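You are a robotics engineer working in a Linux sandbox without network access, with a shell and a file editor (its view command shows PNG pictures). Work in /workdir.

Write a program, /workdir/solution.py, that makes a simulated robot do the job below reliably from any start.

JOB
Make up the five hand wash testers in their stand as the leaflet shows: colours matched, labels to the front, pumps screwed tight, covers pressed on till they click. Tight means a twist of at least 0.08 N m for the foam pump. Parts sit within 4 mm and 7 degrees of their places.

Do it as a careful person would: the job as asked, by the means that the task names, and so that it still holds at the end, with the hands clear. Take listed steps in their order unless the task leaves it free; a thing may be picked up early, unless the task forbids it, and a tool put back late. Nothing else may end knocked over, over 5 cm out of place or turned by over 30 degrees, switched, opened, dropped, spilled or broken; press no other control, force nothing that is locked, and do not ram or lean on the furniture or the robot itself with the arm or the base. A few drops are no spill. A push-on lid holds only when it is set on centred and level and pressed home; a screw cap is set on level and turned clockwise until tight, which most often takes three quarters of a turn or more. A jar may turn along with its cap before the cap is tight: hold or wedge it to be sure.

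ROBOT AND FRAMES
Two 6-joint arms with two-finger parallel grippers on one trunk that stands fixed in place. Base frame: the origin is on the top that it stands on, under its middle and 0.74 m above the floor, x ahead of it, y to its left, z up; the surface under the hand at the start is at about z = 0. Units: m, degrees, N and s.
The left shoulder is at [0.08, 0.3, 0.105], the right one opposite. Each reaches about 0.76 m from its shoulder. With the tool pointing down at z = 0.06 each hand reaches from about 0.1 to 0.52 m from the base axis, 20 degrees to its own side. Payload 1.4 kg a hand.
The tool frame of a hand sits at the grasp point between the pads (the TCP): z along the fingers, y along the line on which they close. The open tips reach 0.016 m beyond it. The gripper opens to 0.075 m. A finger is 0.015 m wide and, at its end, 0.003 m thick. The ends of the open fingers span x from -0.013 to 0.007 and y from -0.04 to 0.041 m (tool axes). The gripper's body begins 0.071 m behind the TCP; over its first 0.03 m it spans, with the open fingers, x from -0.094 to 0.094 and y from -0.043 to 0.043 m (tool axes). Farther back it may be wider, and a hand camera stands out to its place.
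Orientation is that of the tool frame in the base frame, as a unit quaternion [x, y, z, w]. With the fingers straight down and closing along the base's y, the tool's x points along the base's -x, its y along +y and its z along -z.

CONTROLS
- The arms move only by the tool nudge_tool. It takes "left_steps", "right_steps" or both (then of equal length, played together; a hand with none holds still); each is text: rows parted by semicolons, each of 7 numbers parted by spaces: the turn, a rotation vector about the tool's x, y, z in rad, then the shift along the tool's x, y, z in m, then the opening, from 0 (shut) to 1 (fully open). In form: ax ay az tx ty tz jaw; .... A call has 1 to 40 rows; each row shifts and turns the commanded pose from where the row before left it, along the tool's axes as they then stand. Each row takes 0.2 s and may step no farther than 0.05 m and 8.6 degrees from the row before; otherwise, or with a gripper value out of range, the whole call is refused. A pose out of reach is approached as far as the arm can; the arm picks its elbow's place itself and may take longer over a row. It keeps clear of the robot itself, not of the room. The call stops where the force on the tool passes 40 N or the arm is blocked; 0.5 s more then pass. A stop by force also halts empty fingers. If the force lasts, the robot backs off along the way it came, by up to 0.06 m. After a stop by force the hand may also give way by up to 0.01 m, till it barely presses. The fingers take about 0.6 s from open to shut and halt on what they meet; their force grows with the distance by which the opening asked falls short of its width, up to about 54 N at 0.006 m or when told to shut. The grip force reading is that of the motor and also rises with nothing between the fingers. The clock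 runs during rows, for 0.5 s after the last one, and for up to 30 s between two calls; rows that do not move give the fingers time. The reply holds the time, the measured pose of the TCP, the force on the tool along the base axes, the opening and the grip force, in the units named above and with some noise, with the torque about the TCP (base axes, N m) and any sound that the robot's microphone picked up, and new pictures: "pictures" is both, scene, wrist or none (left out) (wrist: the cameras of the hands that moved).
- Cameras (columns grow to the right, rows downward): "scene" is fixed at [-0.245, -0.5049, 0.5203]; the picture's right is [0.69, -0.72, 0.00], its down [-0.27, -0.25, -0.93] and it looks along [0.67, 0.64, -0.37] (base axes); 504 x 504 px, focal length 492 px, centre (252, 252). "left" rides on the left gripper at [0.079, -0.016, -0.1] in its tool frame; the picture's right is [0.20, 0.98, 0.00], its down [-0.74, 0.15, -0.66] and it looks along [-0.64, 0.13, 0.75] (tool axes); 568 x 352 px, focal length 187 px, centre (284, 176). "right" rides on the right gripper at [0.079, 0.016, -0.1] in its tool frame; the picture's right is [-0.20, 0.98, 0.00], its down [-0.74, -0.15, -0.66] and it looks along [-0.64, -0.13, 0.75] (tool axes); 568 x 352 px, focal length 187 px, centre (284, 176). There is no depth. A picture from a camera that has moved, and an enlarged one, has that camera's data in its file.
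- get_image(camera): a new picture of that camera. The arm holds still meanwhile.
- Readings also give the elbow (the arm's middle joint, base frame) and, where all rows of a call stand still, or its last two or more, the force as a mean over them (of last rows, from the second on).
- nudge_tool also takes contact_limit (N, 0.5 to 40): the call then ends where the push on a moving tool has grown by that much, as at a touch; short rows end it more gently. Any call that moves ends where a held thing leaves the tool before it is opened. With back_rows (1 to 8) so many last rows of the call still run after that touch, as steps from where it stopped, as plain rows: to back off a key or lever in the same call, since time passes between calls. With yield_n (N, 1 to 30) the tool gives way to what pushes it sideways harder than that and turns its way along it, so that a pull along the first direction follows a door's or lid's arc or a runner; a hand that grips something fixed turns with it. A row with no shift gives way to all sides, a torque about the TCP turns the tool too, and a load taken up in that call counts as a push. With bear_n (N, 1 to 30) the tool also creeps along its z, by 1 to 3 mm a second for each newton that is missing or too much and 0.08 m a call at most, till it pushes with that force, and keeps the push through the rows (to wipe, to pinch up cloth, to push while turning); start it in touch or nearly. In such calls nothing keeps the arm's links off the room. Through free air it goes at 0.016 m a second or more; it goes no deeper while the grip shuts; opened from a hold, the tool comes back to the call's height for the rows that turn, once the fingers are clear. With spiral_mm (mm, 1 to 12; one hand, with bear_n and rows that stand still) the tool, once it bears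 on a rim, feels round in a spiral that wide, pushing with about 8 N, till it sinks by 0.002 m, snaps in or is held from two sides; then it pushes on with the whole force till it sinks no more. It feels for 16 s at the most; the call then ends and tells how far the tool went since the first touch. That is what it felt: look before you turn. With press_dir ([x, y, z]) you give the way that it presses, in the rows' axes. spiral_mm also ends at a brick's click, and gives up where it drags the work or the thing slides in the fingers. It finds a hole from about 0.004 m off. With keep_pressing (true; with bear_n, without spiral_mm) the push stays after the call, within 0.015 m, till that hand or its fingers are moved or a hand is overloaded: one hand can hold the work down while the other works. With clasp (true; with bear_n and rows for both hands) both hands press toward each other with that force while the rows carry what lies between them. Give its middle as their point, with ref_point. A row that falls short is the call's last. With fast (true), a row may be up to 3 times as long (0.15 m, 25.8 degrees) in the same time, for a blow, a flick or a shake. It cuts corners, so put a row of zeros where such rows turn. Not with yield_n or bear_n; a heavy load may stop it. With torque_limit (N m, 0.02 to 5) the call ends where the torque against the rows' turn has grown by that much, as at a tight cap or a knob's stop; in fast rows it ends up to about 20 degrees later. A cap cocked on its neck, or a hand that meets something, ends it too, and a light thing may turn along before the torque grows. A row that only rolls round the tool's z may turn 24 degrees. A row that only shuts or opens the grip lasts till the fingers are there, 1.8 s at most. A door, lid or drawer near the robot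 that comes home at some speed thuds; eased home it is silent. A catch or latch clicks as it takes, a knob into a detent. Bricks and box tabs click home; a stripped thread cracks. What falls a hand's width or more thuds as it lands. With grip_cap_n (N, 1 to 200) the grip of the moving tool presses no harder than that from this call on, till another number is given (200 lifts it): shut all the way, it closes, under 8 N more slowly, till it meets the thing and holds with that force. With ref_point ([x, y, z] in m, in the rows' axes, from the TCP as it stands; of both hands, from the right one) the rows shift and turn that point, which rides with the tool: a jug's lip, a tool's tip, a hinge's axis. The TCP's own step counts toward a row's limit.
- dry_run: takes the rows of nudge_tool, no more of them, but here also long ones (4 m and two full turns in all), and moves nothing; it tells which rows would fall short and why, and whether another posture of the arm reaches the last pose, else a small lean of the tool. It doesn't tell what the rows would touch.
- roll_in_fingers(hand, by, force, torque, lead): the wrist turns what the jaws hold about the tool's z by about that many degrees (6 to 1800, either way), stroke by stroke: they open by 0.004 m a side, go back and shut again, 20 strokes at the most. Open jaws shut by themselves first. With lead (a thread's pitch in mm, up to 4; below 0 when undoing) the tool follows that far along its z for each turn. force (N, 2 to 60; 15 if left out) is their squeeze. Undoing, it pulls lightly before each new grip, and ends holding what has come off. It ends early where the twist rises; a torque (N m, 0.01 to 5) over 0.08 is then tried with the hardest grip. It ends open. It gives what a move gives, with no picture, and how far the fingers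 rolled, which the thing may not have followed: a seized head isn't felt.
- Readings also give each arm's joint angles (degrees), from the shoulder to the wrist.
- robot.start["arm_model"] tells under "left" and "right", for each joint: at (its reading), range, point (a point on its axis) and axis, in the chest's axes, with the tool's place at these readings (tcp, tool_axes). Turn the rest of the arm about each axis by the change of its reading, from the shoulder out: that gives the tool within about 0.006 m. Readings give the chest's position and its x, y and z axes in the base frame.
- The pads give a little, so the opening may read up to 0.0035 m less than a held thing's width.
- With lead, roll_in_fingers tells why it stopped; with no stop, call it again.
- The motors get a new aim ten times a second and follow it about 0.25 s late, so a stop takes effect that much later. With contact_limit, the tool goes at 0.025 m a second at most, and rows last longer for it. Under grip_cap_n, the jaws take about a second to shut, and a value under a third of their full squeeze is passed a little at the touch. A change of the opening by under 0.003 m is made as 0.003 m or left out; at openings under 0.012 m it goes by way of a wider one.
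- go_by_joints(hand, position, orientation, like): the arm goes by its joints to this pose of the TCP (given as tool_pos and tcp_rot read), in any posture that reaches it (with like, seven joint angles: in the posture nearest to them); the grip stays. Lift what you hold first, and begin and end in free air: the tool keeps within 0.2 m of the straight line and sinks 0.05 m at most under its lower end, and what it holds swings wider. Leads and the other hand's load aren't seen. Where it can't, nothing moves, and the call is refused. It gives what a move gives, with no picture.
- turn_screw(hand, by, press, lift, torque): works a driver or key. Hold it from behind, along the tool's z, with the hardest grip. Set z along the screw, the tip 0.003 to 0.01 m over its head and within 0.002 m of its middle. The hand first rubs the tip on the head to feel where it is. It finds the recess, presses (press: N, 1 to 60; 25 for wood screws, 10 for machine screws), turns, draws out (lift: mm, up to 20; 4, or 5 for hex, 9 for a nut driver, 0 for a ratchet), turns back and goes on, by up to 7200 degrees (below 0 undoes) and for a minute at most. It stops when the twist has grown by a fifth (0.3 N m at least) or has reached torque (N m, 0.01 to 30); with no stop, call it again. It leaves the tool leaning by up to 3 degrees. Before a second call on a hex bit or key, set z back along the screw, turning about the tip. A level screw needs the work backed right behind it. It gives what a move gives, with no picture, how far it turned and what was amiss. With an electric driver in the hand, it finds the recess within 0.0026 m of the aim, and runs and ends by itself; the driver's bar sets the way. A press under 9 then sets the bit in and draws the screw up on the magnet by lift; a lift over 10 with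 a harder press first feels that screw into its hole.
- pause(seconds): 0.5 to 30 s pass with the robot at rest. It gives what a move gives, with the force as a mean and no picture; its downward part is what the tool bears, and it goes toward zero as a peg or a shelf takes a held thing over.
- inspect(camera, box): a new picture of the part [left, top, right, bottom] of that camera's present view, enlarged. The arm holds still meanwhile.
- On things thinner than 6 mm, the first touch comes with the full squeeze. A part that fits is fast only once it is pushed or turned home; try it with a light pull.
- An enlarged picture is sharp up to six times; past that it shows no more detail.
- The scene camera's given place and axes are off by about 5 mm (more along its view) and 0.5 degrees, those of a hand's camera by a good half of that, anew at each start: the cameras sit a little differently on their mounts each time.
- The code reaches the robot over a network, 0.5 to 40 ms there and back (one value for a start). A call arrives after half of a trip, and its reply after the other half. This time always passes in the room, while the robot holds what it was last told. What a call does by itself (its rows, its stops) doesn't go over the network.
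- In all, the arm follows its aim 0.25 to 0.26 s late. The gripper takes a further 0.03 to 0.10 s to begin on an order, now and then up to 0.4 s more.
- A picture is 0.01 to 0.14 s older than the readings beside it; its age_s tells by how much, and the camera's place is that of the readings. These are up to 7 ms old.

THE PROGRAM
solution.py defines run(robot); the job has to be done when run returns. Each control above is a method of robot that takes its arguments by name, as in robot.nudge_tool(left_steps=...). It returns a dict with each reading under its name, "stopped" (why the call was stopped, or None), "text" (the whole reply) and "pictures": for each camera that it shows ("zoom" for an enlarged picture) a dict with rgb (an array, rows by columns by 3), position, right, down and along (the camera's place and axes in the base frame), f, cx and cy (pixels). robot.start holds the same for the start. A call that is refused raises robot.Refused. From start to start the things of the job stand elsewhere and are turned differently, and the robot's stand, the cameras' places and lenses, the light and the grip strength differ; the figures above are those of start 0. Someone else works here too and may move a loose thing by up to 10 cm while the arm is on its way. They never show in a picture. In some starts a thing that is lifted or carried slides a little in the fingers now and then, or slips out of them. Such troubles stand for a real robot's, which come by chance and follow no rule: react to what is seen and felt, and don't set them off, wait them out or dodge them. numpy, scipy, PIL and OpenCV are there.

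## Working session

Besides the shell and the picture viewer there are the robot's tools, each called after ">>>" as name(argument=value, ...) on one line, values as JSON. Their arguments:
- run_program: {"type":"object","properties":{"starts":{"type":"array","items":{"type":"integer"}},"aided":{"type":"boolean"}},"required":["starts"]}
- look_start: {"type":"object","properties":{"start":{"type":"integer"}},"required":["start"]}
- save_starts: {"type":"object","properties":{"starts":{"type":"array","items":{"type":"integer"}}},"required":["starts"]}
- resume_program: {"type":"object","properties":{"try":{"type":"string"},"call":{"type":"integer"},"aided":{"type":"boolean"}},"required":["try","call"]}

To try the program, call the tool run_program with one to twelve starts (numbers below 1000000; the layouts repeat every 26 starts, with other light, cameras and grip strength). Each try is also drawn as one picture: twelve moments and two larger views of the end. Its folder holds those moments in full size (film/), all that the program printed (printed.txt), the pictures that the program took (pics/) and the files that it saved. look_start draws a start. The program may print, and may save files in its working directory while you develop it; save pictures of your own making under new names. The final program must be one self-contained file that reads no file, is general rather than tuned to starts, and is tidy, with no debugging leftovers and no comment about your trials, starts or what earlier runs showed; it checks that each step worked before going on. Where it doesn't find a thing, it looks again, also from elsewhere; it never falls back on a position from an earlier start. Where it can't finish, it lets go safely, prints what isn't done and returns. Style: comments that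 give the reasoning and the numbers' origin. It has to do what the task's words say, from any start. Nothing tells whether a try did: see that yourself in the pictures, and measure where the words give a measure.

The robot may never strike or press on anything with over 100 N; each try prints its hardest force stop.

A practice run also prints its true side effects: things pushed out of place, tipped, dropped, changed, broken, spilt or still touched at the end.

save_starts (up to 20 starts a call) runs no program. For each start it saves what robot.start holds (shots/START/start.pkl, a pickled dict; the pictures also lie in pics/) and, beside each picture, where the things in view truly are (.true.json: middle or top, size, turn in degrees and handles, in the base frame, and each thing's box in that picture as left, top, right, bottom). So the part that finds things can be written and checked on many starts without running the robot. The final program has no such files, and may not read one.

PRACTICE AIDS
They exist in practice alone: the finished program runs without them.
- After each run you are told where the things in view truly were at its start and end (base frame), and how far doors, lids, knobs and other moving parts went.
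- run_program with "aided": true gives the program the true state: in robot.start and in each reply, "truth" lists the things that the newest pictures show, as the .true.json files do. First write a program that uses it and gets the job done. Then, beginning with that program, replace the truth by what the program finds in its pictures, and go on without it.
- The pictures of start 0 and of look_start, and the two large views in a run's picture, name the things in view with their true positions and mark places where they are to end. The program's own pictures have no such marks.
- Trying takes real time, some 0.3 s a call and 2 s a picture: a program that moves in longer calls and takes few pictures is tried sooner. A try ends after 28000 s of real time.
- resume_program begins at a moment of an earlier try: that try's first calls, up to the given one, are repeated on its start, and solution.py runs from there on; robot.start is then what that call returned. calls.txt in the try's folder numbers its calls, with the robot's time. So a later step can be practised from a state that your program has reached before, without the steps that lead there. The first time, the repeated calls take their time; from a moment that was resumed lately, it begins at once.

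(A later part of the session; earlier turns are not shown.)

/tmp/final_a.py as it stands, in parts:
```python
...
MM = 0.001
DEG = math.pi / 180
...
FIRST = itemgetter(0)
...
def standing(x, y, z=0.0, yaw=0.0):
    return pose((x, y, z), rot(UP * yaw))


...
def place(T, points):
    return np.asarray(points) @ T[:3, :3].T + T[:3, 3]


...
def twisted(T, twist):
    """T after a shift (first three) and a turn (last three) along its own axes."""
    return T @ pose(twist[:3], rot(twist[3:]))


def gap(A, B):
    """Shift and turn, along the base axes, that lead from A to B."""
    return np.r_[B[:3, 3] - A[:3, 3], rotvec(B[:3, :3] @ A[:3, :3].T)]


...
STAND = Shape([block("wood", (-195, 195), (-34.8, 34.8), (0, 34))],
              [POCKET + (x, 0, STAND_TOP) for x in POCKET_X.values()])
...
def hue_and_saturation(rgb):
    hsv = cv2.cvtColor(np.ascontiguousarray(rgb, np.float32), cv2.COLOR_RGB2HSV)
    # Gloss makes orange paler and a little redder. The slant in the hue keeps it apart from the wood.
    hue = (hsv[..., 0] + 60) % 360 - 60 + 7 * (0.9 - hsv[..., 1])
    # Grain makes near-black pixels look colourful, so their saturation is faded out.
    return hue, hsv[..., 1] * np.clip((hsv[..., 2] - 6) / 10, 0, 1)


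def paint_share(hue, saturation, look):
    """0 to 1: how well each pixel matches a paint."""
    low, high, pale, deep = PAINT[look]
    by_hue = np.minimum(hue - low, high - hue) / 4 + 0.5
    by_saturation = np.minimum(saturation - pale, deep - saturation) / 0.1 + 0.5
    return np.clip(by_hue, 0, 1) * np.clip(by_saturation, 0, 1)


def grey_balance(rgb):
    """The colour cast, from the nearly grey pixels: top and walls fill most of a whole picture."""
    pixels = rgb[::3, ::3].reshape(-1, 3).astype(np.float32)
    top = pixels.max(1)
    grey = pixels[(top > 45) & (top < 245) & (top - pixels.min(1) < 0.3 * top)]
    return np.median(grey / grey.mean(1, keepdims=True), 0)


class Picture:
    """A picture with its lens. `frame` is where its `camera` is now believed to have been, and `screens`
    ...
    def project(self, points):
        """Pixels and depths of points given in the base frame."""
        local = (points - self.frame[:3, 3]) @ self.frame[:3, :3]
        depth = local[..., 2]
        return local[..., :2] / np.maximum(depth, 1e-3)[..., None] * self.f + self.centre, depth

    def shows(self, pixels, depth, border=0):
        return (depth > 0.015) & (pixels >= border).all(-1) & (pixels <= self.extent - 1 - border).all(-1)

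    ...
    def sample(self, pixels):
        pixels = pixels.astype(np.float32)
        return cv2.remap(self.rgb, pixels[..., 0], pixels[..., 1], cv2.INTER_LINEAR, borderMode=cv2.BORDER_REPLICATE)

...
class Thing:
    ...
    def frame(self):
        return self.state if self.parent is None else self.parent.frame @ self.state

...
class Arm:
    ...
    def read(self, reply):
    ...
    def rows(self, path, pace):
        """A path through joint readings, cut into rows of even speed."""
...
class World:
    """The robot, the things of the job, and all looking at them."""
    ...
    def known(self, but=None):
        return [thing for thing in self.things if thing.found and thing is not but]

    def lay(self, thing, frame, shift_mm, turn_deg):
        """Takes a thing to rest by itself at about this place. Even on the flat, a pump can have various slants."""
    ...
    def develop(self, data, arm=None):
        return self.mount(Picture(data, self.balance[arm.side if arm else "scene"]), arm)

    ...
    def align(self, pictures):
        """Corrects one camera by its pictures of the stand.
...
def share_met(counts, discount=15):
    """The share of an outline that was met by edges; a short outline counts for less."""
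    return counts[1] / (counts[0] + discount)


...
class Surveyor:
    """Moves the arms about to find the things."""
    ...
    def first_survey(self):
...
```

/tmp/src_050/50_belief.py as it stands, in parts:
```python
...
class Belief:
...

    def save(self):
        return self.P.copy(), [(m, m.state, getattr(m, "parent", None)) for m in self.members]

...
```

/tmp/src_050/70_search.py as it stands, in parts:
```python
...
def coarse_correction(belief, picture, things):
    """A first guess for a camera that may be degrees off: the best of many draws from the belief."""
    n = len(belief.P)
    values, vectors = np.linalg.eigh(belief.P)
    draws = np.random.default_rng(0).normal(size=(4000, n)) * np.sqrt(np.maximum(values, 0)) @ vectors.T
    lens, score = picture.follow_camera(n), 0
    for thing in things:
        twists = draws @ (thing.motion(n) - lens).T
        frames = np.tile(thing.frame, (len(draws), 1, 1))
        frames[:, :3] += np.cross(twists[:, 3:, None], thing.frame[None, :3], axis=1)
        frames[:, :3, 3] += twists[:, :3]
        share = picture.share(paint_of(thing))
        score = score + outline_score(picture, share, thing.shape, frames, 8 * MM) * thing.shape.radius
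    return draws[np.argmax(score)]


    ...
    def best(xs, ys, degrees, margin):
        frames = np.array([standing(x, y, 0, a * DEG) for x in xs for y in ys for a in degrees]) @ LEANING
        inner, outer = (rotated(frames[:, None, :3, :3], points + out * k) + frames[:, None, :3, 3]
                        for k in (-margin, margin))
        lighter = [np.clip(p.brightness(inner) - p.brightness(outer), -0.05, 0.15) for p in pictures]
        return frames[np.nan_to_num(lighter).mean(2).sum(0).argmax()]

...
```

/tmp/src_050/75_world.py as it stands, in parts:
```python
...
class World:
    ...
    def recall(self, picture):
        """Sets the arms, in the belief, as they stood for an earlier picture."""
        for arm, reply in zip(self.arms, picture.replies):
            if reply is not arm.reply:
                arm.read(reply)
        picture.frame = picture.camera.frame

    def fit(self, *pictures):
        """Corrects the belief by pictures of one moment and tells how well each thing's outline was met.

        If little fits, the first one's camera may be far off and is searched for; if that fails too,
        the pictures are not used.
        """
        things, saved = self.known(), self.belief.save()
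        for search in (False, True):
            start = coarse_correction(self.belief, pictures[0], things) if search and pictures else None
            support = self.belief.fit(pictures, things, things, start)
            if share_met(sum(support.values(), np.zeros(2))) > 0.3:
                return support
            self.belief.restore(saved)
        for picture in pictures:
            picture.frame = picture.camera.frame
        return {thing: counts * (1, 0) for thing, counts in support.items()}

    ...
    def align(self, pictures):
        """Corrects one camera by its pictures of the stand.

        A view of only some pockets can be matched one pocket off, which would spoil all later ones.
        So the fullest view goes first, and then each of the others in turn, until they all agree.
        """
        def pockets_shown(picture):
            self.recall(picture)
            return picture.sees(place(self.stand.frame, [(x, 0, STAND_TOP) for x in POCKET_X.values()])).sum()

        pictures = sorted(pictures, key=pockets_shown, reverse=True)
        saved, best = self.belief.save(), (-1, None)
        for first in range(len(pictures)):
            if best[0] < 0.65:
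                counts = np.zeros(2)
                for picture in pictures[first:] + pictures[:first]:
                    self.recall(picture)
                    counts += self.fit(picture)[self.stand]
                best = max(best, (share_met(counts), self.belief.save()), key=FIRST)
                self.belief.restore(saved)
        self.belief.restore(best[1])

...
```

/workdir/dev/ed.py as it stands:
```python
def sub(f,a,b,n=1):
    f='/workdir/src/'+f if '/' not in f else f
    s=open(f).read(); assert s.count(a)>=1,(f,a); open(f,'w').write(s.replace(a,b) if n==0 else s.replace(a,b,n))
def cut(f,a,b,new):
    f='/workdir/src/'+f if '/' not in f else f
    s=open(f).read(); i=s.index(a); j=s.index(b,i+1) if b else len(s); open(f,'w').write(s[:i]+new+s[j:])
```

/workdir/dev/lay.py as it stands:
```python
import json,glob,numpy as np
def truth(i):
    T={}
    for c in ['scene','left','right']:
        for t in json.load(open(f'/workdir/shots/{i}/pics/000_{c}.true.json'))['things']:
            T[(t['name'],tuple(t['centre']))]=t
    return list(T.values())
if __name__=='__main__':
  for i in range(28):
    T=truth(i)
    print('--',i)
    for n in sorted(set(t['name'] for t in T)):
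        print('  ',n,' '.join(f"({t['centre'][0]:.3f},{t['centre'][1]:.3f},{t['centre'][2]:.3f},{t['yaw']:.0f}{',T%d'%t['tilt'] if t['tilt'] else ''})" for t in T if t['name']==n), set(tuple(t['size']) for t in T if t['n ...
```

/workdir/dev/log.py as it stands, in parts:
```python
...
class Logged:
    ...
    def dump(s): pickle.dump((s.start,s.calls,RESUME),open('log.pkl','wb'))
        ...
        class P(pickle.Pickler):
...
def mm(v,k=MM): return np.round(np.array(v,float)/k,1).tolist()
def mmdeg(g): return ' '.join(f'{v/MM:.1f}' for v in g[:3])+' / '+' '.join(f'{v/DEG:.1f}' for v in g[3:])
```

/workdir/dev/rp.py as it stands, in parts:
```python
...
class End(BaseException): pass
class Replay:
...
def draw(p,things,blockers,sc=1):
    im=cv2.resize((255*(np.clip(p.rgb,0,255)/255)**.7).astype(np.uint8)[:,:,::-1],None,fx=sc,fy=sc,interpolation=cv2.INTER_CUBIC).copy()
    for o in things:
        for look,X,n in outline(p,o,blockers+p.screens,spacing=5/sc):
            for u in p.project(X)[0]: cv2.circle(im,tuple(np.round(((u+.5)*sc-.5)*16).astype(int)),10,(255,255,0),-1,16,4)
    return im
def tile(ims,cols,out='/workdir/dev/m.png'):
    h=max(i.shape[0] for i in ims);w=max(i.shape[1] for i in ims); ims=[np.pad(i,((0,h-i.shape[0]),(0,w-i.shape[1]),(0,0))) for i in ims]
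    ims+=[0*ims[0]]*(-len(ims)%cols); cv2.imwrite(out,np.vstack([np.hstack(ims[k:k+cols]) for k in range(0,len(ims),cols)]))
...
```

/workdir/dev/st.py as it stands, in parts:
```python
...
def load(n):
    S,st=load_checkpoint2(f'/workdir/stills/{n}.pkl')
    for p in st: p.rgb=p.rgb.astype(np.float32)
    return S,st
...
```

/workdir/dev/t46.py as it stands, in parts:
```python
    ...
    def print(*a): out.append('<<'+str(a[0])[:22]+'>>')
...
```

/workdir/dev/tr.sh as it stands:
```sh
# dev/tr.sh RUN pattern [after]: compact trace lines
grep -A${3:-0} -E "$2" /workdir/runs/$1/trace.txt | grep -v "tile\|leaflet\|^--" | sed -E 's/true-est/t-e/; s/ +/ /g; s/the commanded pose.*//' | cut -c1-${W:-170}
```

```bash
cd /workdir; W=190 bash dev/tr.sh 053_start1051 "." | head -48
```

```text
 26s c18 shift left [206.7, 300.7, 298.0]
 42s c31 SURVEY [] wall 498.2 cpu 58
 42s c32 MOVED yellow cover False 0.0 0.0 0.0 / 0.0 0.0 0.0 [10. 1.] t-e [2.9, 1.2, 0.1] z0.017 yaw41.0 tilt0
 76s c36 shift right [278.2, -168.4, 269.8]
 83s c41 shift left [278.8, 170.0, 268.8]
 90s c46 shift right [278.1, -169.8, 270.5]
 99s c51 shift left [378.2, 168.6, 270.8]
 114s c62 shift right [379.3, -170.4, 272.4]
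 121s c67 shift left [379.2, 170.6, 271.1]
 169s c94 LOOKED ROUND from 31 [] [('green', 0.0)] []
 169s c94 TAKE green bottle left cost 0.0 w 32 tilt 0 lean 0 facing 1.0 [175.0, 68.0, 0.4] t-e [-9.9, -2.9, 0.3] z0.044 yaw40.0 tilt0
 175s c98 RELOCATE green bottle 0.21 True
 175s c98 MOVED green bottle True -20.3 -1.4 0.0 / -0.1 -0.1 1.4 [208. 45.] t-e [9.4, -2.0, 0.4] z0.044 yaw40.0 tilt0
 175s c98 !! take the green bottle is not as it was
 175s c98 TAKE orange bottle left cost 0.1 w 32 tilt 10 lean 0 facing 12.0 [461.3, 278.2, -0.2] t-e [-0.3, -1.2, 0.9] z0.044 yaw83.0 tilt0
 181s c100 shift right [279.0, -170.5, 266.8]
 185s c106 RELOCATE orange bottle 0.47 False
 188s c108 TRUE NEW pump cover [373.0, 264.0, 17.0] 68.0 0
 188s c110 RELOCATE stand 0.0 False
 188s c110 RELOCATE orange bottle 0.0 False
 188s c110 MOVED orange bottle False 0.0 0.0 0.0 / 0.0 0.0 0.0 [320. 0.] t-e [-29.0, 2.8, -27.1] z0.016 yaw90.0 tilt90
 188s c110 !! take the orange bottle is not as it was
 188s c113 LOOKED ROUND from 110 ['orange bottle'] [('green', np.float32(1.0))] [('orange bottle', True, [401.8, 281.1, 16.0], 90, 't-e [-13.1, 0.8, 0.0] z0.016 yaw90.0 tilt90')]
 188s c113 TAKE orange bottle left cost 11.3 w 46 tilt 0 lean 90 facing 2.0 [401.8, 281.1, 16.0] t-e [-13.1, 0.8, 0.0] z0.016 yaw90.0 tilt90
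 200s c115 shift right [181.0, -30.9, 271.8]
 212s c129 held 45.5 share 0.77 -1.4 0.3 0.0 / -0.5 0.5 -0.6 t-e [-14.1, 0.3, -0.1] z0.029 yaw91.0 tilt90
 212s c129 to ('stopover', [250.0, 55.0, 16.0], 90) tilt 1
 218s c131 shift right [380.6, -169.6, 361.6]
 231s c143 RELOCATE orange bottle 0.34 False
 231s c143 TAKE orange bottle right cost 6.7 w 46 tilt 45 lean 90 facing 12.0 [250.3, 57.8, 16.1] t-e [-8.8, -1.3, -0.1] z0.016 yaw-29.0 tilt90
 241s c145 shift left [378.8, 169.4, 271.0]
 245s c150 RELOCATE orange bottle 0.02 False
 245s c150 MOVED orange bottle False 0.0 0.0 0.0 / 0.0 0.0 0.0 [50. 1.] t-e [-44.6, -60.5, -0.1] z0.016 yaw-28.0 tilt90
 245s c150 !! take the orange bottle is not as it was
 245s c153 FLIP green bottle -0.25 t-e [9.4, -1.8, 0.4] z0.044 yaw40.0 tilt0
 245s c153 LOOKED ROUND from 150 ['orange bottle'] [('green', np.float32(0.4))] [('orange bottle', True, [213.7, 1.7, 16.1], 90, 't-e [-9.1, -3.6, -0.1] z0.016 yaw-28.0 tilt90')]
 245s c153 TAKE orange bottle right cost 7.6 w 46 tilt 35 lean 90 facing 1.0 [213.7, 1.7, 16.1] t-e [-9.1, -3.6, -0.1] z0.016 yaw-28.0 tilt90
 256s c157 RELOCATE orange bottle 0.38 False
 258s c160 RELOCATE orange bottle 0.41 False
 266s c167 held 45.5 share 0.43 2.0 0.3 -0.6 / -0.4 0.6 -1.0 t-e [-7.5, -3.2, -1.0] z0.033 yaw-28.0 tilt90
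 266s c167 to ('stopover', [188.0, -80.0, 0.0], 0) tilt 54
 288s c178 TRUE NEW tester bottle [180.0, -81.0, 44.0] -150.0 0
 288s c179 RELOCATE orange bottle 0.22 True
 288s c179 MOVED orange bottle True -17.5 -3.4 0.0 / -0.0 -0.1 0.4 [209. 47.] t-e [11.5, -0.1, 0.8] z0.044 yaw-150.0 tilt0
 288s c179 TAKE yellow bottle left cost 0.2 w 32 tilt 10 lean 0 facing 5.3 [183.4, 405.2, 0.1] t-e [3.7, -4.3, 0.7] z0.044 yaw112.0 tilt0
 298s c181 shift right [380.5, -30.1, 270.5]
 301s c187 RELOCATE yellow bottle 0.13 False
 301s c187 MOVED yellow bottle False 0.0 0.0 0.0 / 0.0 0.0 0.0 [217. 29.] t-e [3.4, -4.0, 0.6] z0.044 yaw112.0 tilt0
```

```bash
cd /workdir && sed -n 1,28p dev/rp.py | cut -c1-260; sed -n 38,60p dev/rp.py | cut -c1-260
```

```text
# offline replay helpers
import pickle,sys,glob,time,os
os.environ["OPENBLAS_NUM_THREADS"]="1"
for f in sorted(glob.glob('/workdir/src/*.py')): exec(compile(open(f).read(),f,'exec'))
np.set_printoptions(precision=2,suppress=True,linewidth=170)
class End(BaseException): pass
class Replay:
    class Refused(Exception): pass
    def __init__(s,d):
        s.d=d; s.start,s.calls,s.resumed=(pickle.load(open(d+'/log.pkl','rb'))+(None,))[:3]; s.k=0; F=iter(sorted((f for f in glob.glob(d+'/pics/*.png') if '/000_' not in f),key=lambda f:int(f.split('/')[-1].split('_')[0])))
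        s.files={k+1:{c:next(F,None) for c in sorted(r['pictures'])} for k,(n,kw,r) in enumerate(s.calls) if not isinstance(r,str)}; s.truth=s.start.get('truth'); s.t=0
    def __getattr__(s,name):
        def call(**kw):
            if name=='dry_run' and (s.k>=len(s.calls) or s.calls[s.k][0]!=name): return {'text':'every row is in reach'}
            while s.k<len(s.calls) and s.calls[s.k][0]!=name: print('   (skip',s.k+1,s.calls[s.k][0],'wanted',name,')'); s.k+=1
            if s.k>=len(s.calls): raise End()
            n,k0,r=s.calls[s.k]; s.k+=1
            if isinstance(r,str): raise s.Refused(r)
            r=dict(r); s.t=r.get('time',s.t); s.truth=r.get('truth') or s.truth
            r['pictures']={c:dict(p,rgb=cv2.imdecode(p['rgb'],1) if 'rgb' in p else cv2.imread(s.files[s.k][c])[:,:,::-1]) for c,p in r['pictures'].items()}
            return r
        return call
def draw(p,things,blockers,sc=1):
    im=cv2.resize((255*(np.clip(p.rgb,0,255)/255)**.7).astype(np.uint8)[:,:,::-1],None,fx=sc,fy=sc,interpolation=cv2.INTER_CUBIC).copy()
    for o in things:
        for look,X,n in outline(p,o,blockers+p.screens,spacing=5/sc):
            for u in p.project(X)[0]: cv2.circle(im,tuple(np.round(((u+.5)*sc-.5)*16).astype(int)),10,(255,255,0),-1,16,4)
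    return im
        if T: x=min(T,key=lambda x:size(x['centre']-c)); rows.append((t,c,np.array(x['centre']),x))
    if len(rows)<3: return 'too few'
    A=np.array([r[1] for r in rows]);B=np.array([r[2] for r in rows]); w=np.ones(len(A))
    for it in range(6):
        x=np.linalg.lstsq(np.vstack([np.c_[w,0*w,-A[:,1]*w],np.c_[0*w,w,A[:,0]*w]]),np.r_[(B-A)[:,0]*w,(B-A)[:,1]*w],rcond=None)[0]
        e=B-A-np.c_[x[0]-x[2]*A[:,1],x[1]+x[2]*A[:,0],0*w]; d=np.linalg.norm(e,axis=1)/MM; w=1/(1+(d/3)**2)
    bad=[f'{r[0].name}:{dd:.0f}mm' for r,dd in zip(rows,d) if dd>4]
    bad+=[f'{r[0].name}:yaw{wrap(yaw_of(r[0].frame)+x[2]-r[3]["yaw"]*DEG)/DEG:.0f}' for r in rows if r[0].shape in(BOTTLE,STAND) and abs(wrap(yaw_of(r[0].frame)+x[2]-r[3]['yaw']*DEG))>4*DEG]
    return f'gauge {x[0]/MM:.0f},{x[1]/MM:.0f},{x[2]/DEG:.1f} median {np.median(d):.1f} bad {bad} missing {[t.name for t in W.things if not t.found]}'
```

```bash
cd /workdir && cat > dev/t60.py <<'EOF'
# dev/t60.py RUN file... : balanced picture and paint classes
exec(open('/workdir/dev/rp.py').read())
run=sys.argv[1]; P=run+'/pics/'
def rd(f): return cv2.imread(f)[:,:,::-1]
import json
bal={c:grey_balance(rd(P+f'000_{c}.png')) for c in ('scene','left','right')}
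print({k:v.round(3).tolist() for k,v in bal.items()})
COL={'pink':(180,105,255),'yellow':(0,255,255),'green':(0,200,0),'blue':(255,0,0),'orange':(0,120,255),'wood':(60,90,120)}
def classes(rgb,b):
    rgb=cv2.GaussianBlur(rgb.astype(np.float32)/b,(0,0),.7); h,s=hue_and_saturation(rgb)
    out=sum(paint_share(h,s,k)[...,None]*np.array(v) for k,v in COL.items())
    return (255*(np.clip(rgb,0,255)/255)**.6).astype(np.uint8)[:,:,::-1],np.clip(out,0,255).astype(np.uint8)
ims=[]
for a in sys.argv[2:]:
    f,c=(a.split(':')+[None])[:2]; c=c or f.split('_')[1]
    ims+=[cv2.resize(i,None,fx=352/i.shape[0],fy=352/i.shape[0],interpolation=cv2.INTER_AREA) for i in classes(rd(P+f+'.png'),bal[c])]
if ims: tile(ims,2 if len(ims)<=4 else 4)
EOF
ls runs/053_start1051/pics | grep png | sort -n | head -40 | tr '\n' ' '; python3 dev/t60.py runs/053_start1051 000_scene 000_left 000_right
```

```text
000_left.png 000_right.png 000_scene.png 008_left.png 012_left.png 016_left.png 019_left.png 025_right.png 029_right.png 033_right.png 036_right.png 037_scene.png 038_scene.png 039_left.png 040_right.png 046_left.png 052_right.png 058_left.png 064_right.png 068_left.png 072_left.png 078_left.png 084_right.png 087_left.png 091_left.png 094_right.png 098_right.png 101_left.png 105_right.png 108_right.png 112_right.png 116_left.png 117_zoom.png 120_right.png 124_left.png 125_zoom.png 126_zoom.png 128_left.png 129_zoom.png 130_zoom.png {'scene': [1.0700000524520874, 1.0130000114440918, 0.9150000214576721], 'left': [1.0579999685287476, 1.0089999437332153, 0.9319999814033508], 'right': [1.0750000476837158, 1.00600004196167, 0.9190000295639038]}
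```

View /workdir/dev/m.png

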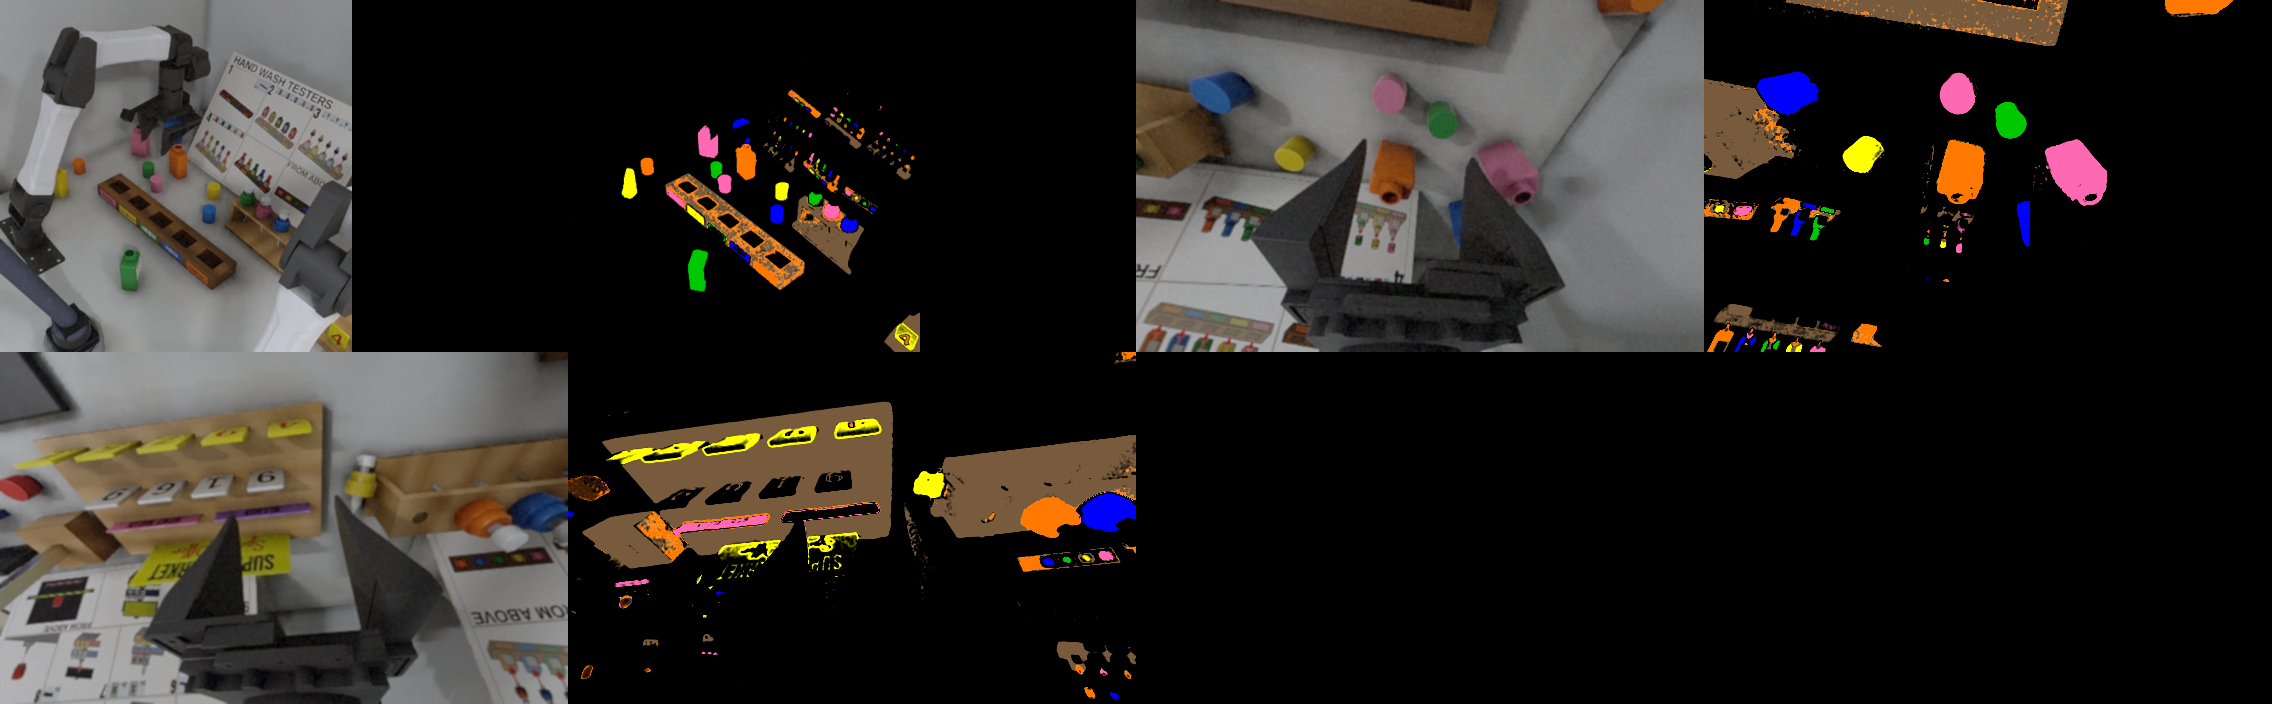

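```bash
cd /workdir && cat dev/t52.py | cut -c1-240; cat dev/t51.py | cut -c1-240; cat dev/st.py | cut -c1-200
```

```text
# survey replay: per-camera agreement at the last pass, and errors against the truth
exec(open('/workdir/dev/rp.py').read())
from lay import truth
_fit=World.fit; LOG=[]
def fit(self,*ps):
    r=_fit(self,*ps); LOG.append((ps[0].camera,sum(r.values(),np.zeros(2)))); return r
World.fit=fit
_al=World.align
def al(self,ps):
    n=len(LOG); _al(self,ps); TR.append((len(LOG)-n)//len(ps))
World.align=al
for d in sys.argv[1:]:
    R=Replay(d); S=Surveyor(R); W=S.world; t=time.time(); TR=[]
    try: st=S.first_survey()
    except End: print(d,'short'); continue
    L=LOG[-len(st):]; sh=['%.2f'%share_met(sum(c for k,c in L if k is cam)) for cam in [W.camera]+[a.lens for a in W.arms]]
    print(d[5:],'%.0fs'%(time.time()-t),TR,*sh,compare(W,truth(int(d.split('start')[1])%26)),flush=True)
    class Sink: 
        def __getattr__(s,n): raise AttributeError(n)
    G={id(v):k for k,v in globals().items() if isinstance(v,(type,Shape,Kind,Thing))}
    class P(pickle.Pickler):
        def persistent_id(_,o): return 'robot' if o is R else G.get(id(o))
    for p in st+list(W.whole.values()):
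        p.rgb=p.rgb.astype(np.float16)
        for k,v in vars(p).items():
            if isinstance(v,dict): v.clear()
        p.__dict__.pop('hue',None); p.__dict__.pop('saturation',None)
    for a in W.arms: a.reply={k:v for k,v in a.reply.items() if k!='pictures'}
    for p in st: p.replies=None
    with open('/workdir/stills/'+d.split('start')[1]+'.pkl','wb') as f: P(f).dump((S,st))
# survey replay with a log of every fit: python3 dev/t51.py runs/X [calls to draw]
exec(open('/workdir/dev/rp.py').read())
exec(open('/workdir/dev/log.py').read())
d=sys.argv[1]; R=Replay(d); S=Surveyor(R); W=S.world; want=[int(a) for a in sys.argv[2:]]; SH=[]; order=[]
_fit=World.fit
def fit(self,*ps):
    r=_fit(self,*ps); p=ps[0]
    tot=sum(r.values(),np.zeros(2))
    print('fit',p.k,'%d/%d'%(tot[1],tot[0]),'stand %d/%d'%tuple(r[W.stand][::-1]),'known',len(W.known()),mm(W.stand.frame[:3,3]),'%.1f'%(math.degrees(math.atan2(W.stand.frame[1,0],W.stand.frame[0,0]))))
    if p.k in want: SH.append(draw(p,self.known(),self.known(),1))
    return r
World.fit=fit
_dev=World.develop
def dev(self,*a):
    p=_dev(self,*a); p.k=R.k; return p
World.develop=dev
_fs=World.find_stand
def fs(self,ps):
    _fs(self,ps); print('stand',self.stand.found,mm(W.stand.frame[:3,3]))
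World.find_stand=fs
try: S.first_survey()
except End: print('short')
if SH: tile([cv2.resize(s,None,fx=352/s.shape[0],fy=352/s.shape[0]) for s in SH[:12]],3)
exec(open('/workdir/dev/rp.py').read())
exec(open('/workdir/dev/log.py').read())
def load(n):
    S,st=load_checkpoint2(f'/workdir/stills/{n}.pkl')
    for p in st: p.rgb=p.rgb.astype(np.float32)
    return S,st
def load_checkpoint2(path):
    class U(pickle.Unpickler):
        def persistent_load(_,k): return None if k=='robot' else globals()[k]
    return U(open(path,'rb')).load()
def img(p): return (255*(np.clip(p.rgb,0,255)/255)**.7).astype(np.uint8)[:,:,::-1].copy()
def poly(im,p,X,col=(0,0,255)):
    X=np.array(X,float); Y=np.vstack([np.linspace(a,b,40) for a,b in zip(X,np.roll(X,-1,0))]); px,d=p.project(Y)
    for u in px[p.shows(px,d)]: cv2.circle(im,tuple(np.round(u).astype(int)),1,col,-1)
```

```bash
cd /workdir && python3 dev/t52.py runs/053_start1051 runs/053_start1052 2>&1 | cut -c1-400; python3 dev/t51.py runs/053_start1051 2>&1 | cut -c1-90 | head -32
```

```text
053_start1051 53s [2, 1, 1] 0.44 0.44 0.51 gauge -3,4,-0.6 median 4.2 bad ['stand:10mm', 'yellow bottle:7mm', 'green bottle:9mm', 'blue bottle:17mm', 'yellow cover:5mm', 'blue cover:7mm', 'pink pump:7mm', 'green pump:8mm', 'yellow bottle:yaw178'] missing []
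053_start1052 34s [1, 1, 1] 0.76 0.80 0.81 gauge 0,2,-0.3 median 1.0 bad [] missing []
stand True [302.6, 144.2, -0.0]
fit 0 71/195 stand 71/195 known 1 [302.0, 145.1, -0.0] 88.9
fit 31 0/167 stand 0/167 known 1 [302.0, 145.1, -0.0] 88.9
fit 31 63/167 stand 63/167 known 1 [297.0, 143.4, -0.0] 91.9
fit 0 80/197 stand 80/197 known 1 [297.3, 143.6, -0.0] 92.0
fit 7 201/251 stand 201/251 known 1 [301.1, 142.3, -0.0] 91.8
fit 16 175/216 stand 175/216 known 1 [301.0, 143.6, -0.0] 92.0
fit 10 70/81 stand 70/81 known 1 [301.7, 143.5, -0.0] 92.0
fit 13 120/127 stand 120/127 known 1 [301.0, 143.1, -0.0] 91.9
fit 0 67/71 stand 67/71 known 1 [300.1, 143.5, -0.0] 92.0
fit 27 151/156 stand 151/156 known 1 [299.9, 143.4, -0.0] 92.0
fit 30 100/132 stand 100/132 known 1 [300.5, 143.9, -0.0] 92.0
fit 21 123/155 stand 123/155 known 1 [302.1, 144.3, -0.0] 92.3
fit 0 0/9 stand 0/9 known 1 [302.1, 144.3, -0.0] 92.3
fit 24 12/13 stand 12/13 known 1 [302.4, 144.3, -0.0] 92.3
fit 0 83/197 stand 83/197 known 1 [302.4, 144.3, -0.0] 92.3
fit 0 68/72 stand 68/72 known 1 [302.1, 145.0, -0.0] 92.4
fit 0 0/9 stand 0/9 known 1 [302.1, 145.0, -0.0] 92.4
fit 7 201/251 stand 201/251 known 1 [302.2, 145.0, -0.0] 92.4
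fit 10 69/81 stand 69/81 known 1 [302.2, 144.9, -0.0] 92.4
fit 13 119/127 stand 119/127 known 1 [302.1, 144.9, -0.0] 92.4
fit 16 174/216 stand 174/216 known 1 [302.0, 145.0, -0.0] 92.4
fit 21 121/156 stand 121/156 known 1 [302.3, 145.0, -0.0] -87.6
fit 24 11/12 stand 11/12 known 1 [302.3, 144.9, -0.0] -87.6
fit 27 148/155 stand 148/155 known 1 [302.2, 145.0, -0.0] -87.6
fit 30 99/132 stand 99/132 known 1 [302.3, 145.0, -0.0] -87.6
fit 31 61/163 stand 61/163 known 1 [302.3, 144.9, -0.0] -87.6
fit 0 229/385 stand 83/196 known 12 [315.8, 144.6, 0.1] -88.2
fit 0 0/357 stand 0/117 known 12 [315.8, 144.6, 0.1] 91.8
fit 0 77/133 stand 0/11 known 12 [315.4, 145.1, -0.0] 91.8
fit 7 245/510 stand 188/251 known 12 [314.4, 144.4, 0.0] 91.6
fit 10 0/260 stand 0/89 known 12 [314.4, 144.4, 0.0] -88.4
```

```bash
cd /workdir && ls shots | wc -l; ls shots | tr '\n' ' '; ls shots/1 shots/1/pics; cat dev/lay.py | cut -c1-200; python3 -c "
import json;d=json.load(open('shots/1/pics/000_scene.true.json'));print(str(d)[:500]);print(open('shots/1/pics/000_scene.json').read()[:400])"; ls -d runs/*start* | sed 's/.*start//' | sort -un | wc -l; df -h /workdir | tail -1
```

```text
28
0 1 10 11 12 13 14 15 16 17 18 19 2 20 21 22 23 24 25 26 27 3 4 5 6 7 8 9 shots/1:
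pics
start.pkl

shots/1/pics:
000_left.json
000_left.png
000_left.true.json
000_right.json
000_right.png
000_right.true.json
000_scene.json
000_scene.png
000_scene.true.json
import json,glob,numpy as np
def truth(i):
    T={}
    for c in ['scene','left','right']:
        for t in json.load(open(f'/workdir/shots/{i}/pics/000_{c}.true.json'))['things']:
            T[(t['name'],tuple(t['centre']))]=t
    return list(T.values())
if __name__=='__main__':
  for i in range(28):
    T=truth(i)
    print('--',i)
    for n in sorted(set(t['name'] for t in T)):
        print('  ',n,' '.join(f"({t['centre'][0]:.3f},{t['centre'][1]:.3f},{t['centre'][2]:.3f},{t['yaw']:.0f}{',T%d'%t['tilt'] if t['tilt'] else ''})" for t in T if t['name']==n), set(tuple(t['size']
{'time_s': 0.0, 'things': [{'name': 'tester stand', 'centre': [0.319, 0.051, 0.017], 'size': [0.39, 0.07, 0.034], 'yaw': -91.0, 'tilt': 0, 'foot_top_z': [0.0, 0.034], 'box': [189, 235, 318, 373]}, {'name': 'tester bottle', 'centre': [0.502, 0.119, 0.044], 'size': [0.046, 0.032, 0.087], 'yaw': -78.0, 'tilt': 0, 'foot_top_z': [0.0, 0.087], 'box': [284, 217, 308, 252]}, {'name': 'tester bottle', 'centre': [0.495, 0.298, 0.044], 'size': [0.046, 0.032, 0.087], 'yaw': 12.0, 'tilt': 0, 'foot_top_z': [0
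{"position": [-0.204, -0.5661, 1.1958], "right": [0.7596, -0.6504, 0.0], "down": [-0.5085, -0.5938, -0.6236], "along": [0.4056, 0.4737, -0.7818], "f": 649.2, "cx": 252.0, "cy": 252.0, "age_s": 0.03}
125
/dev/vda        252G   44G   38G  54% /
```

```bash
cd /workdir && cat > dev/t61.py <<'EOF'
# colour statistics in the start scene picture of every start that was run or saved
exec(open('/workdir/dev/rp.py').read())
import json
from lay import truth
D={}
for d in sorted(glob.glob('runs/*start*'))+glob.glob('shots/*'):
    n=int(d.split('start')[-1].split('/')[-1])
    f=d+'/pics/000_scene.png'
    if n not in D and os.path.exists(f) and json.load(open(f[:-3]+'json')).get('age_s',0)>=0: D[n]=d
ROWS={}
for n,d in sorted(D.items()):
    data=json.load(open(d+'/pics/000_scene.json')); data['rgb']=cv2.imread(d+'/pics/000_scene.png')[:,:,::-1]
    p=Picture(data,grey_balance(data['rgb'])); T=truth(n%26)
    s=[t for t in T if t['name']=='tester stand'][0]; F=standing(*s['centre'][:2],0,s['yaw']*DEG)
    pts=place(F,np.array([(x+dx,y,34) for x in (-114,-38,38,114) for dx in (-5,0,5) for y in range(-24,25,4)])*MM)
    def at(pts):
        px,dep=p.project(pts); px=px[p.shows(px,dep)]; c=p.sample(px[None])[0]; h,sa=hue_and_saturation(c[None]); return h[0],sa[0],c.max(1)
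    h,sa,v=at(pts); k=(sa>.35)&(h>5)&(h<40)
    if k.sum()<20: continue
    wood=np.c_[h,sa,v][k]
    o=[]
    for t in T:
        if t['name'] in('tester bottle','pump cover'):
            g=np.array(list(itertools.product((-10,-5,0,5,10),repeat=3)))*MM
            h,sa,v=at(t['centre']+g)
            if len(h)>20 and ((h>3)&(h<26)&(sa>.6)&(v>1.15*np.median(wood[:,2]))).mean()>.5: k=(h>0)&(h<30)&(sa>.5); o.append(np.c_[h,sa,v][k])
    o=np.vstack(o) if o else np.full((1,3),np.nan)
    ROWS[n]=(np.percentile(wood,[10,50,90],axis=0),np.percentile(o,[10,50,90],axis=0),np.median(data['rgb']),grey_balance(data['rgb']))
L=sorted(ROWS,key=lambda n:ROWS[n][0][1,0])
print(len(L),'starts;  wood h10 h50 s50 v50 | orange h50 h90 s50 v50 | median, balance')
for n in L[:9]+L[20:-4:22]+L[-4:]:
    w,o,m,b=ROWS[n]; print(n,'%.1f %.1f %.2f %.0f | %.1f %.1f %.2f %.0f | %.0f'%(w[0,0],w[1,0],w[1,1],w[1,2],o[1,0],o[2,0],o[1,1],o[1,2],m),b)
pickle.dump(ROWS,open('/tmp/rows.pkl','wb'))
W=np.array([ROWS[n][0][1] for n in L]);O=np.array([ROWS[n][1][1] for n in L]); k=np.isfinite(O[:,0])
print('wood-orange hue',np.percentile((W-O)[k,0],[0,5,50,95,100]),'corr',np.corrcoef(W[k,0],O[k,0])[0,1],np.polyfit(W[k,0],O[k,0],1))
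print('wood hue vs sat',np.corrcoef(W[:,0],W[:,1])[0,1],'vs v',np.corrcoef(W[:,0],W[:,2])[0,1])
EOF
PYTHONPATH=$PYTHONPATH:dev python3 dev/t61.py
```

```text
133 starts;  wood h10 h50 s50 v50 | orange h50 h90 s50 v50 | median, balance
1 19.7 23.1 0.77 23 | 13.9 15.2 0.96 56 | 70 [1.   1.04 0.97]
88 20.0 23.4 0.79 24 | 15.6 16.7 0.95 64 | 61 [0.92 1.02 1.05]
19 17.5 23.7 0.76 32 | 16.3 17.7 0.93 80 | 83 [1.05 1.01 0.94]
2006 17.4 23.8 0.71 35 | 17.0 19.0 0.95 86 | 103 [1.   1.02 0.98]
139 15.5 23.9 0.73 35 | 15.8 16.8 0.94 73 | 85 [0.99 1.01 1.  ]
1032 21.8 23.9 0.76 36 | nan nan nan nan | 94 [1.04 1.01 0.95]
1029 19.9 24.3 0.73 34 | 13.1 14.4 0.94 48 | 86 [1.01 1.01 0.98]
53 22.7 24.6 0.74 31 | 16.6 17.6 0.94 76 | 82 [1.   1.02 0.99]
1043 21.8 24.6 0.77 31 | 15.6 16.7 0.96 72 | 67 [0.99 1.02 0.98]
121 22.6 25.0 0.75 37 | nan nan nan nan | 70 [1.06 1.02 0.92]
1031 22.8 25.3 0.75 37 | 15.8 17.0 0.94 75 | 80 [0.99 1.03 0.98]
1020 23.7 25.6 0.76 40 | 15.7 16.6 0.94 72 | 92 [1.01 1.03 0.97]
1037 24.5 26.1 0.66 34 | 14.8 17.5 0.93 59 | 65 [0.98 1.03 0.99]
2012 24.6 26.5 0.73 38 | 17.0 17.9 0.93 81 | 80 [1.03 1.03 0.94]
2013 25.2 27.2 0.72 53 | 20.0 21.3 0.95 112 | 104 [1.02 1.02 0.97]
1053 25.6 27.2 0.69 49 | 19.5 20.3 0.90 110 | 100 [0.99 1.02 0.98]
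128 26.1 27.4 0.73 54 | 20.5 21.4 0.93 118 | 110 [0.98 1.03 0.98]
2009 25.8 27.6 0.74 57 | 19.4 20.4 0.94 104 | 102 [1.   1.02 0.98]
wood-orange hue [ 4.69  6.74  8.24 10.03 11.34] corr 0.6015281753230014 [ 1.03 -9.09]
wood hue vs sat -0.45403727628580554 vs v 0.6525185404455797
```

```bash
cd /workdir && python3 -c "
import pickle,numpy as np
np.set_printoptions(precision=2,suppress=True)
print(pickle.load(open('/tmp/rows.pkl','rb'))[1051])"; cat > dev/t62.py <<'EOF'
exec(open('/workdir/dev/rp.py').read())
exec(open('/workdir/dev/log.py').read())
d=sys.argv[1]; R=Replay(d); S=Surveyor(R); W=S.world; SH=[]; C0=W.camera.frame
_fit=World.fit
def fit(self,*ps):
    r=_fit(self,*ps); p=ps[0]
    if p.camera is W.camera:
        tot=sum(r.values(),np.zeros(2)); print('fit %d/%d'%(tot[1],tot[0]),'known',len(W.known()),'cam',mmdeg(gap(C0,W.camera.frame)),mm(W.stand.frame[:3,3]))
        im=draw(p,self.known(),self.known(),3); c=p.project(W.stand.frame[:3,3])[0]*3; x,y=np.clip(c.astype(int)-(330,300),0,None)
        SH.append(im[y:y+520,x:x+660])
        if len(SH)==7: raise End()
    return r
World.fit=fit
try: S.first_survey()
except End: pass
tile([SH[int(k)] for k in sys.argv[2:]],2)
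EOF
python3 dev/t62.py runs/053_start1051 4 6
```

```text
(array([[22.78,  0.73, 29.39],
       [24.93,  0.79, 41.96],
       [26.37,  0.83, 48.17]]), array([[ 15.13,   0.8 ,  74.2 ],
       [ 18.01,   0.95,  94.9 ],
       [ 19.  ,   0.97, 104.73]]), np.float64(79.0), array([1.07, 1.01, 0.92], dtype=float32))
fit 71/195 known 1 cam -1.5 -4.0 4.6 / 0.2 -0.2 -0.2 [302.0, 145.1, -0.0]
fit 0/167 known 1 cam -1.5 -4.0 4.6 / 0.2 -0.2 -0.2 [302.0, 145.1, -0.0]
fit 63/167 known 1 cam -5.1 -4.7 3.4 / 0.3 0.4 -0.2 [297.0, 143.4, -0.0]
fit 80/197 known 1 cam -6.4 -6.0 5.4 / 0.3 0.3 -0.2 [297.3, 143.6, -0.0]
fit 83/197 known 1 cam -4.7 -6.7 6.5 / 0.2 0.0 0.0 [302.4, 144.3, -0.0]
fit 61/163 known 1 cam -4.9 -7.3 6.8 / 0.2 0.0 0.1 [302.3, 144.9, -0.0]
fit 229/385 known 12 cam -10.1 -3.2 5.7 / 0.1 -0.6 -0.7 [315.8, 144.6, 0.1]
```

View /workdir/dev/m.png

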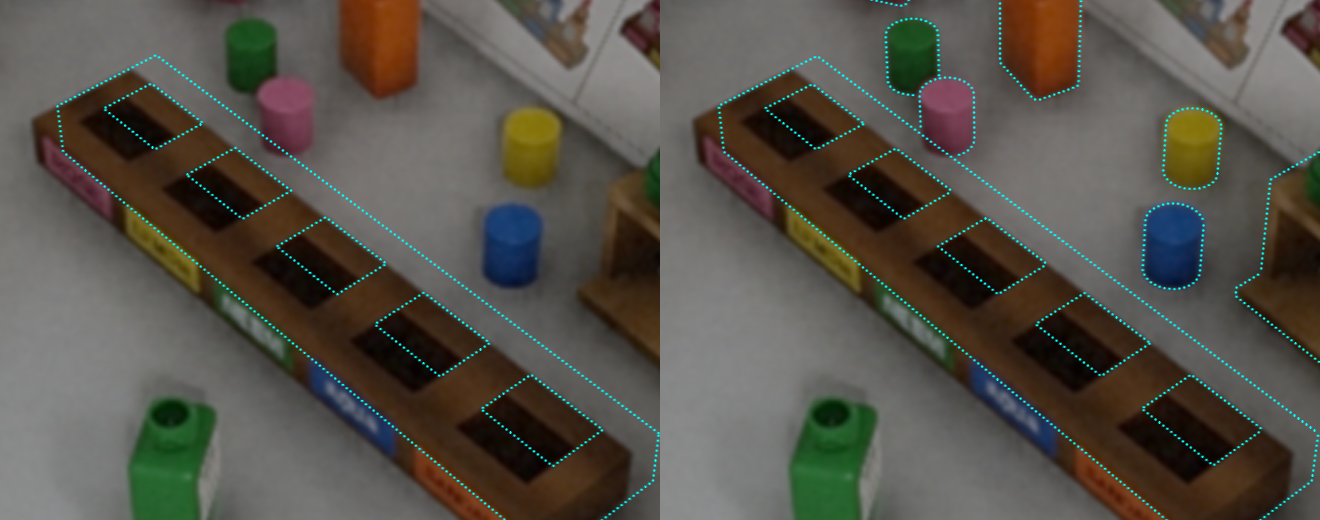

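```bash
cd /workdir; cat > dev/t63.py <<'EOF'
# scene camera alignment on start pictures, stand at its true place; extra error added to the camera. t63.py extra repeats
exec(open('/workdir/dev/rp.py').read())
import json
from lay import truth
extra,reps=float(sys.argv[1]),int(sys.argv[2]); D={}
for d in sorted(glob.glob('runs/*start*'))+glob.glob('shots/*'):
    n=int(d.split('start')[-1].split('/')[-1])
    if n not in D and os.path.exists(d+'/pics/000_scene.png'): D[n]=d
class Rb: pass
rng=np.random.default_rng(1); out=[]; t0=time.time()
for n,d in sorted(D.items()):
    if len(sys.argv)>3 and str(n) not in sys.argv[3:]: continue
    r=Rb(); r.start=pickle.load(open(f'shots/{n%26}/start.pkl','rb'))
    data=json.load(open(d+'/pics/000_scene.json')); data['rgb']=cv2.imread(d+'/pics/000_scene.png')[:,:,::-1]
    r.start['pictures']['scene']=data
    s=[t for t in truth(n%26) if t['name']=='tester stand'][0]; F=standing(*s['centre'][:2],0,s['yaw']*DEG); res=[]
    for k in range(reps):
        W=World(r)
        if k: W.camera.state=twisted(W.camera.state,extra*rng.normal(size=6)*([5*MM]*3+[.5*DEG]*3))
        W.lay(W.stand,F,2,.5); p=W.develop(data); W.align([p]); c=W.fit(p)[W.stand]
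        res.append((share_met(c),c[0],p.project(place(W.stand.frame,STAND.corners))[0]))
    b=max(res,key=FIRST); out+=[(n,k,x[0],x[1],np.abs(x[2]-b[2]).max(),b[0]) for k,x in enumerate(res)]
out=np.array(out); bad=out[out[:,4]>3]
print(len(out),'fits, %.0f s;'%(time.time()-t0),len(bad),'off by >3 px from the best;',(bad[:,1]==0).sum(),'of them as given;  best share pct',np.percentile(out[:,5],[0,5,25,50,100]))
print('shares of the bad ones',np.percentile(bad[:,2],[0,50,90,100]) if len(bad) else '', 'as given:',bad[bad[:,1]==0][:,0].astype(int).tolist())
print('lowest best',sorted({(round(float(x[5]),2),int(x[0]),int(x[3])) for x in out if x[1]==0})[:8])
EOF
python3 dev/t63.py 0.7 5
```

```text
665 fits, 53 s; 35 off by >3 px from the best; 3 of them as given;  best share pct [0.5  0.6  0.71 0.74 0.92]
shares of the bad ones [0.   0.42 0.48 0.51] as given: [89, 1051, 2007]
lowest best [(0.5, 1049, 205), (0.53, 89, 163), (0.55, 1, 134), (0.58, 81, 207), (0.59, 44, 200), (0.6, 17, 203), (0.6, 1047, 185), (0.62, 1040, 204)]
```

```bash
cd /workdir && cat > /tmp/e1.py <<'EOF'
exec(open('/workdir/dev/ed.py').read())
sub('50_belief.py','''    def save(self):
        return self.P.copy(),''','''    def draws(self, count):
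        """Corrections drawn at random, each as likely as the filter takes it to be."""
        values, vectors = np.linalg.eigh(self.P)
        return np.random.default_rng(0).normal(size=(count, len(values))) * np.sqrt(np.maximum(values, 0)) @ vectors.T

    def save(self):
        return self.P.copy(),''')
sub('70_search.py','''    n = len(belief.P)
    values, vectors = np.linalg.eigh(belief.P)
    draws = np.random.default_rng(0).normal(size=(4000, n)) * np.sqrt(np.maximum(values, 0)) @ vectors.T
''','''    n, draws = len(belief.P), belief.draws(4000)
''')
sub('75_world.py','''    def fit(self, *pictures):
        """Corrects the belief by pictures of one moment and tells how well each thing's outline was met.

        If little fits, the first one's camera may be far off and is searched for; if that fails too,
        the pictures are not used.
        """''','''    def fit(self, *pictures, start=None):
        """Corrects the belief by pictures of one moment and tells how well each thing's outline was met.

        `start` is a first guess at the correction. If little fits, the first picture's camera may be far off
        and is searched for; if that fails too, the pictures are not used.
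        """''')
sub('75_world.py','''if search and pictures else None
''','''if search and pictures else start
''')
cut('75_world.py','''        A view of only some pockets can be matched''','''        """
        def pockets_shown''','''        A view of only some pockets can be matched one pocket off, and the stand's foot can be matched to the
        upper edge of its tags. Either would spoil all later views. So the fullest view goes first, then each of
        the others in turn, and then so again from guesses drawn at random, until the views all agree.
''')
cut('75_world.py','''        for first in range(len(pictures)):
            if best[0] < 0.65:''','''                best = max(best, (share_met(counts), self.belief.save()), key=FIRST)''','''        for first, start in zip(itertools.cycle(range(len(pictures))), [None] * len(pictures) + starts):
            if best[0] < 0.65:
                counts = np.zeros(2)
                for picture in pictures[first:] + pictures[:first]:
                    self.recall(picture)
                    counts += self.fit(picture, start=start if picture is pictures[first] else None)[self.stand]
''')
sub('75_world.py','''        saved, best = self.belief.save(), (-1, None)
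        for first, start''','''        saved, best, starts = self.belief.save(), (-1, None), list(1.5 * self.belief.draws(24))
        for first, start''')
EOF
cat dev/ed.py; python3 /tmp/e1.py; grep -n "def align" -A28 src/75_world.py; python3 dev/t63.py 0.7 5
```

```text
def sub(f,a,b,n=1):
    f='/workdir/src/'+f if '/' not in f else f
    s=open(f).read(); assert s.count(a)>=1,(f,a); open(f,'w').write(s.replace(a,b) if n==0 else s.replace(a,b,n))
def cut(f,a,b,new):
    f='/workdir/src/'+f if '/' not in f else f
    s=open(f).read(); i=s.index(a); j=s.index(b,i+1) if b else len(s); open(f,'w').write(s[:i]+new+s[j:])
271:    def align(self, pictures):
272-        """Corrects one camera by its pictures of the stand.
273-
274-        A view of only some pockets can be matched one pocket off, and the stand's foot can be matched to the
275-        upper edge of its tags. Either would spoil all later views. So the fullest view goes first, then each of
276-        the others in turn, and then so again from guesses drawn at random, until the views all agree.
277-        """
278-        def pockets_shown(picture):
279-            self.recall(picture)
280-            return picture.sees(place(self.stand.frame, [(x, 0, STAND_TOP) for x in POCKET_X.values()])).sum()
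281-
282-        pictures = sorted(pictures, key=pockets_shown, reverse=True)
283-        saved, best, starts = self.belief.save(), (-1, None), list(1.5 * self.belief.draws(24))
284-        for first, start in zip(itertools.cycle(range(len(pictures))), [None] * len(pictures) + starts):
285-            if best[0] < 0.65:
286-                counts = np.zeros(2)
287-                for picture in pictures[first:] + pictures[:first]:
288-                    self.recall(picture)
289-                    counts += self.fit(picture, start=start if picture is pictures[first] else None)[self.stand]
290-                best = max(best, (share_met(counts), self.belief.save()), key=FIRST)
291-                self.belief.restore(saved)
292-        self.belief.restore(best[1])
293-
294-    def count_pockets(self, pictures):
295-        """A stand that is taken to be one pocket farther along also fits fairly well: tries both ways."""
296-        here = self.stand.frame
297-        frames = [here @ pose((k * POCKET_PITCH, 0, 0)) for k in (0, -1, 1)]
298-        frame = self.try_places(self.stand, frames, pictures, 2, 0.5)[1]
299-        if size(gap(here, frame)[:3]) > POCKET_PITCH / 2:
665 fits, 115 s; 1 off by >3 px from the best; 0 of them as given;  best share pct [0.55 0.65 0.71 0.74 0.92]
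shares of the bad ones [0.51 0.51 0.51 0.51] as given: []
lowest best [(0.55, 1, 134), (0.58, 81, 207), (0.59, 44, 200), (0.6, 1047, 185), (0.61, 17, 203), (0.63, 1040, 204), (0.65, 13, 80), (0.66, 89, 163)]
```

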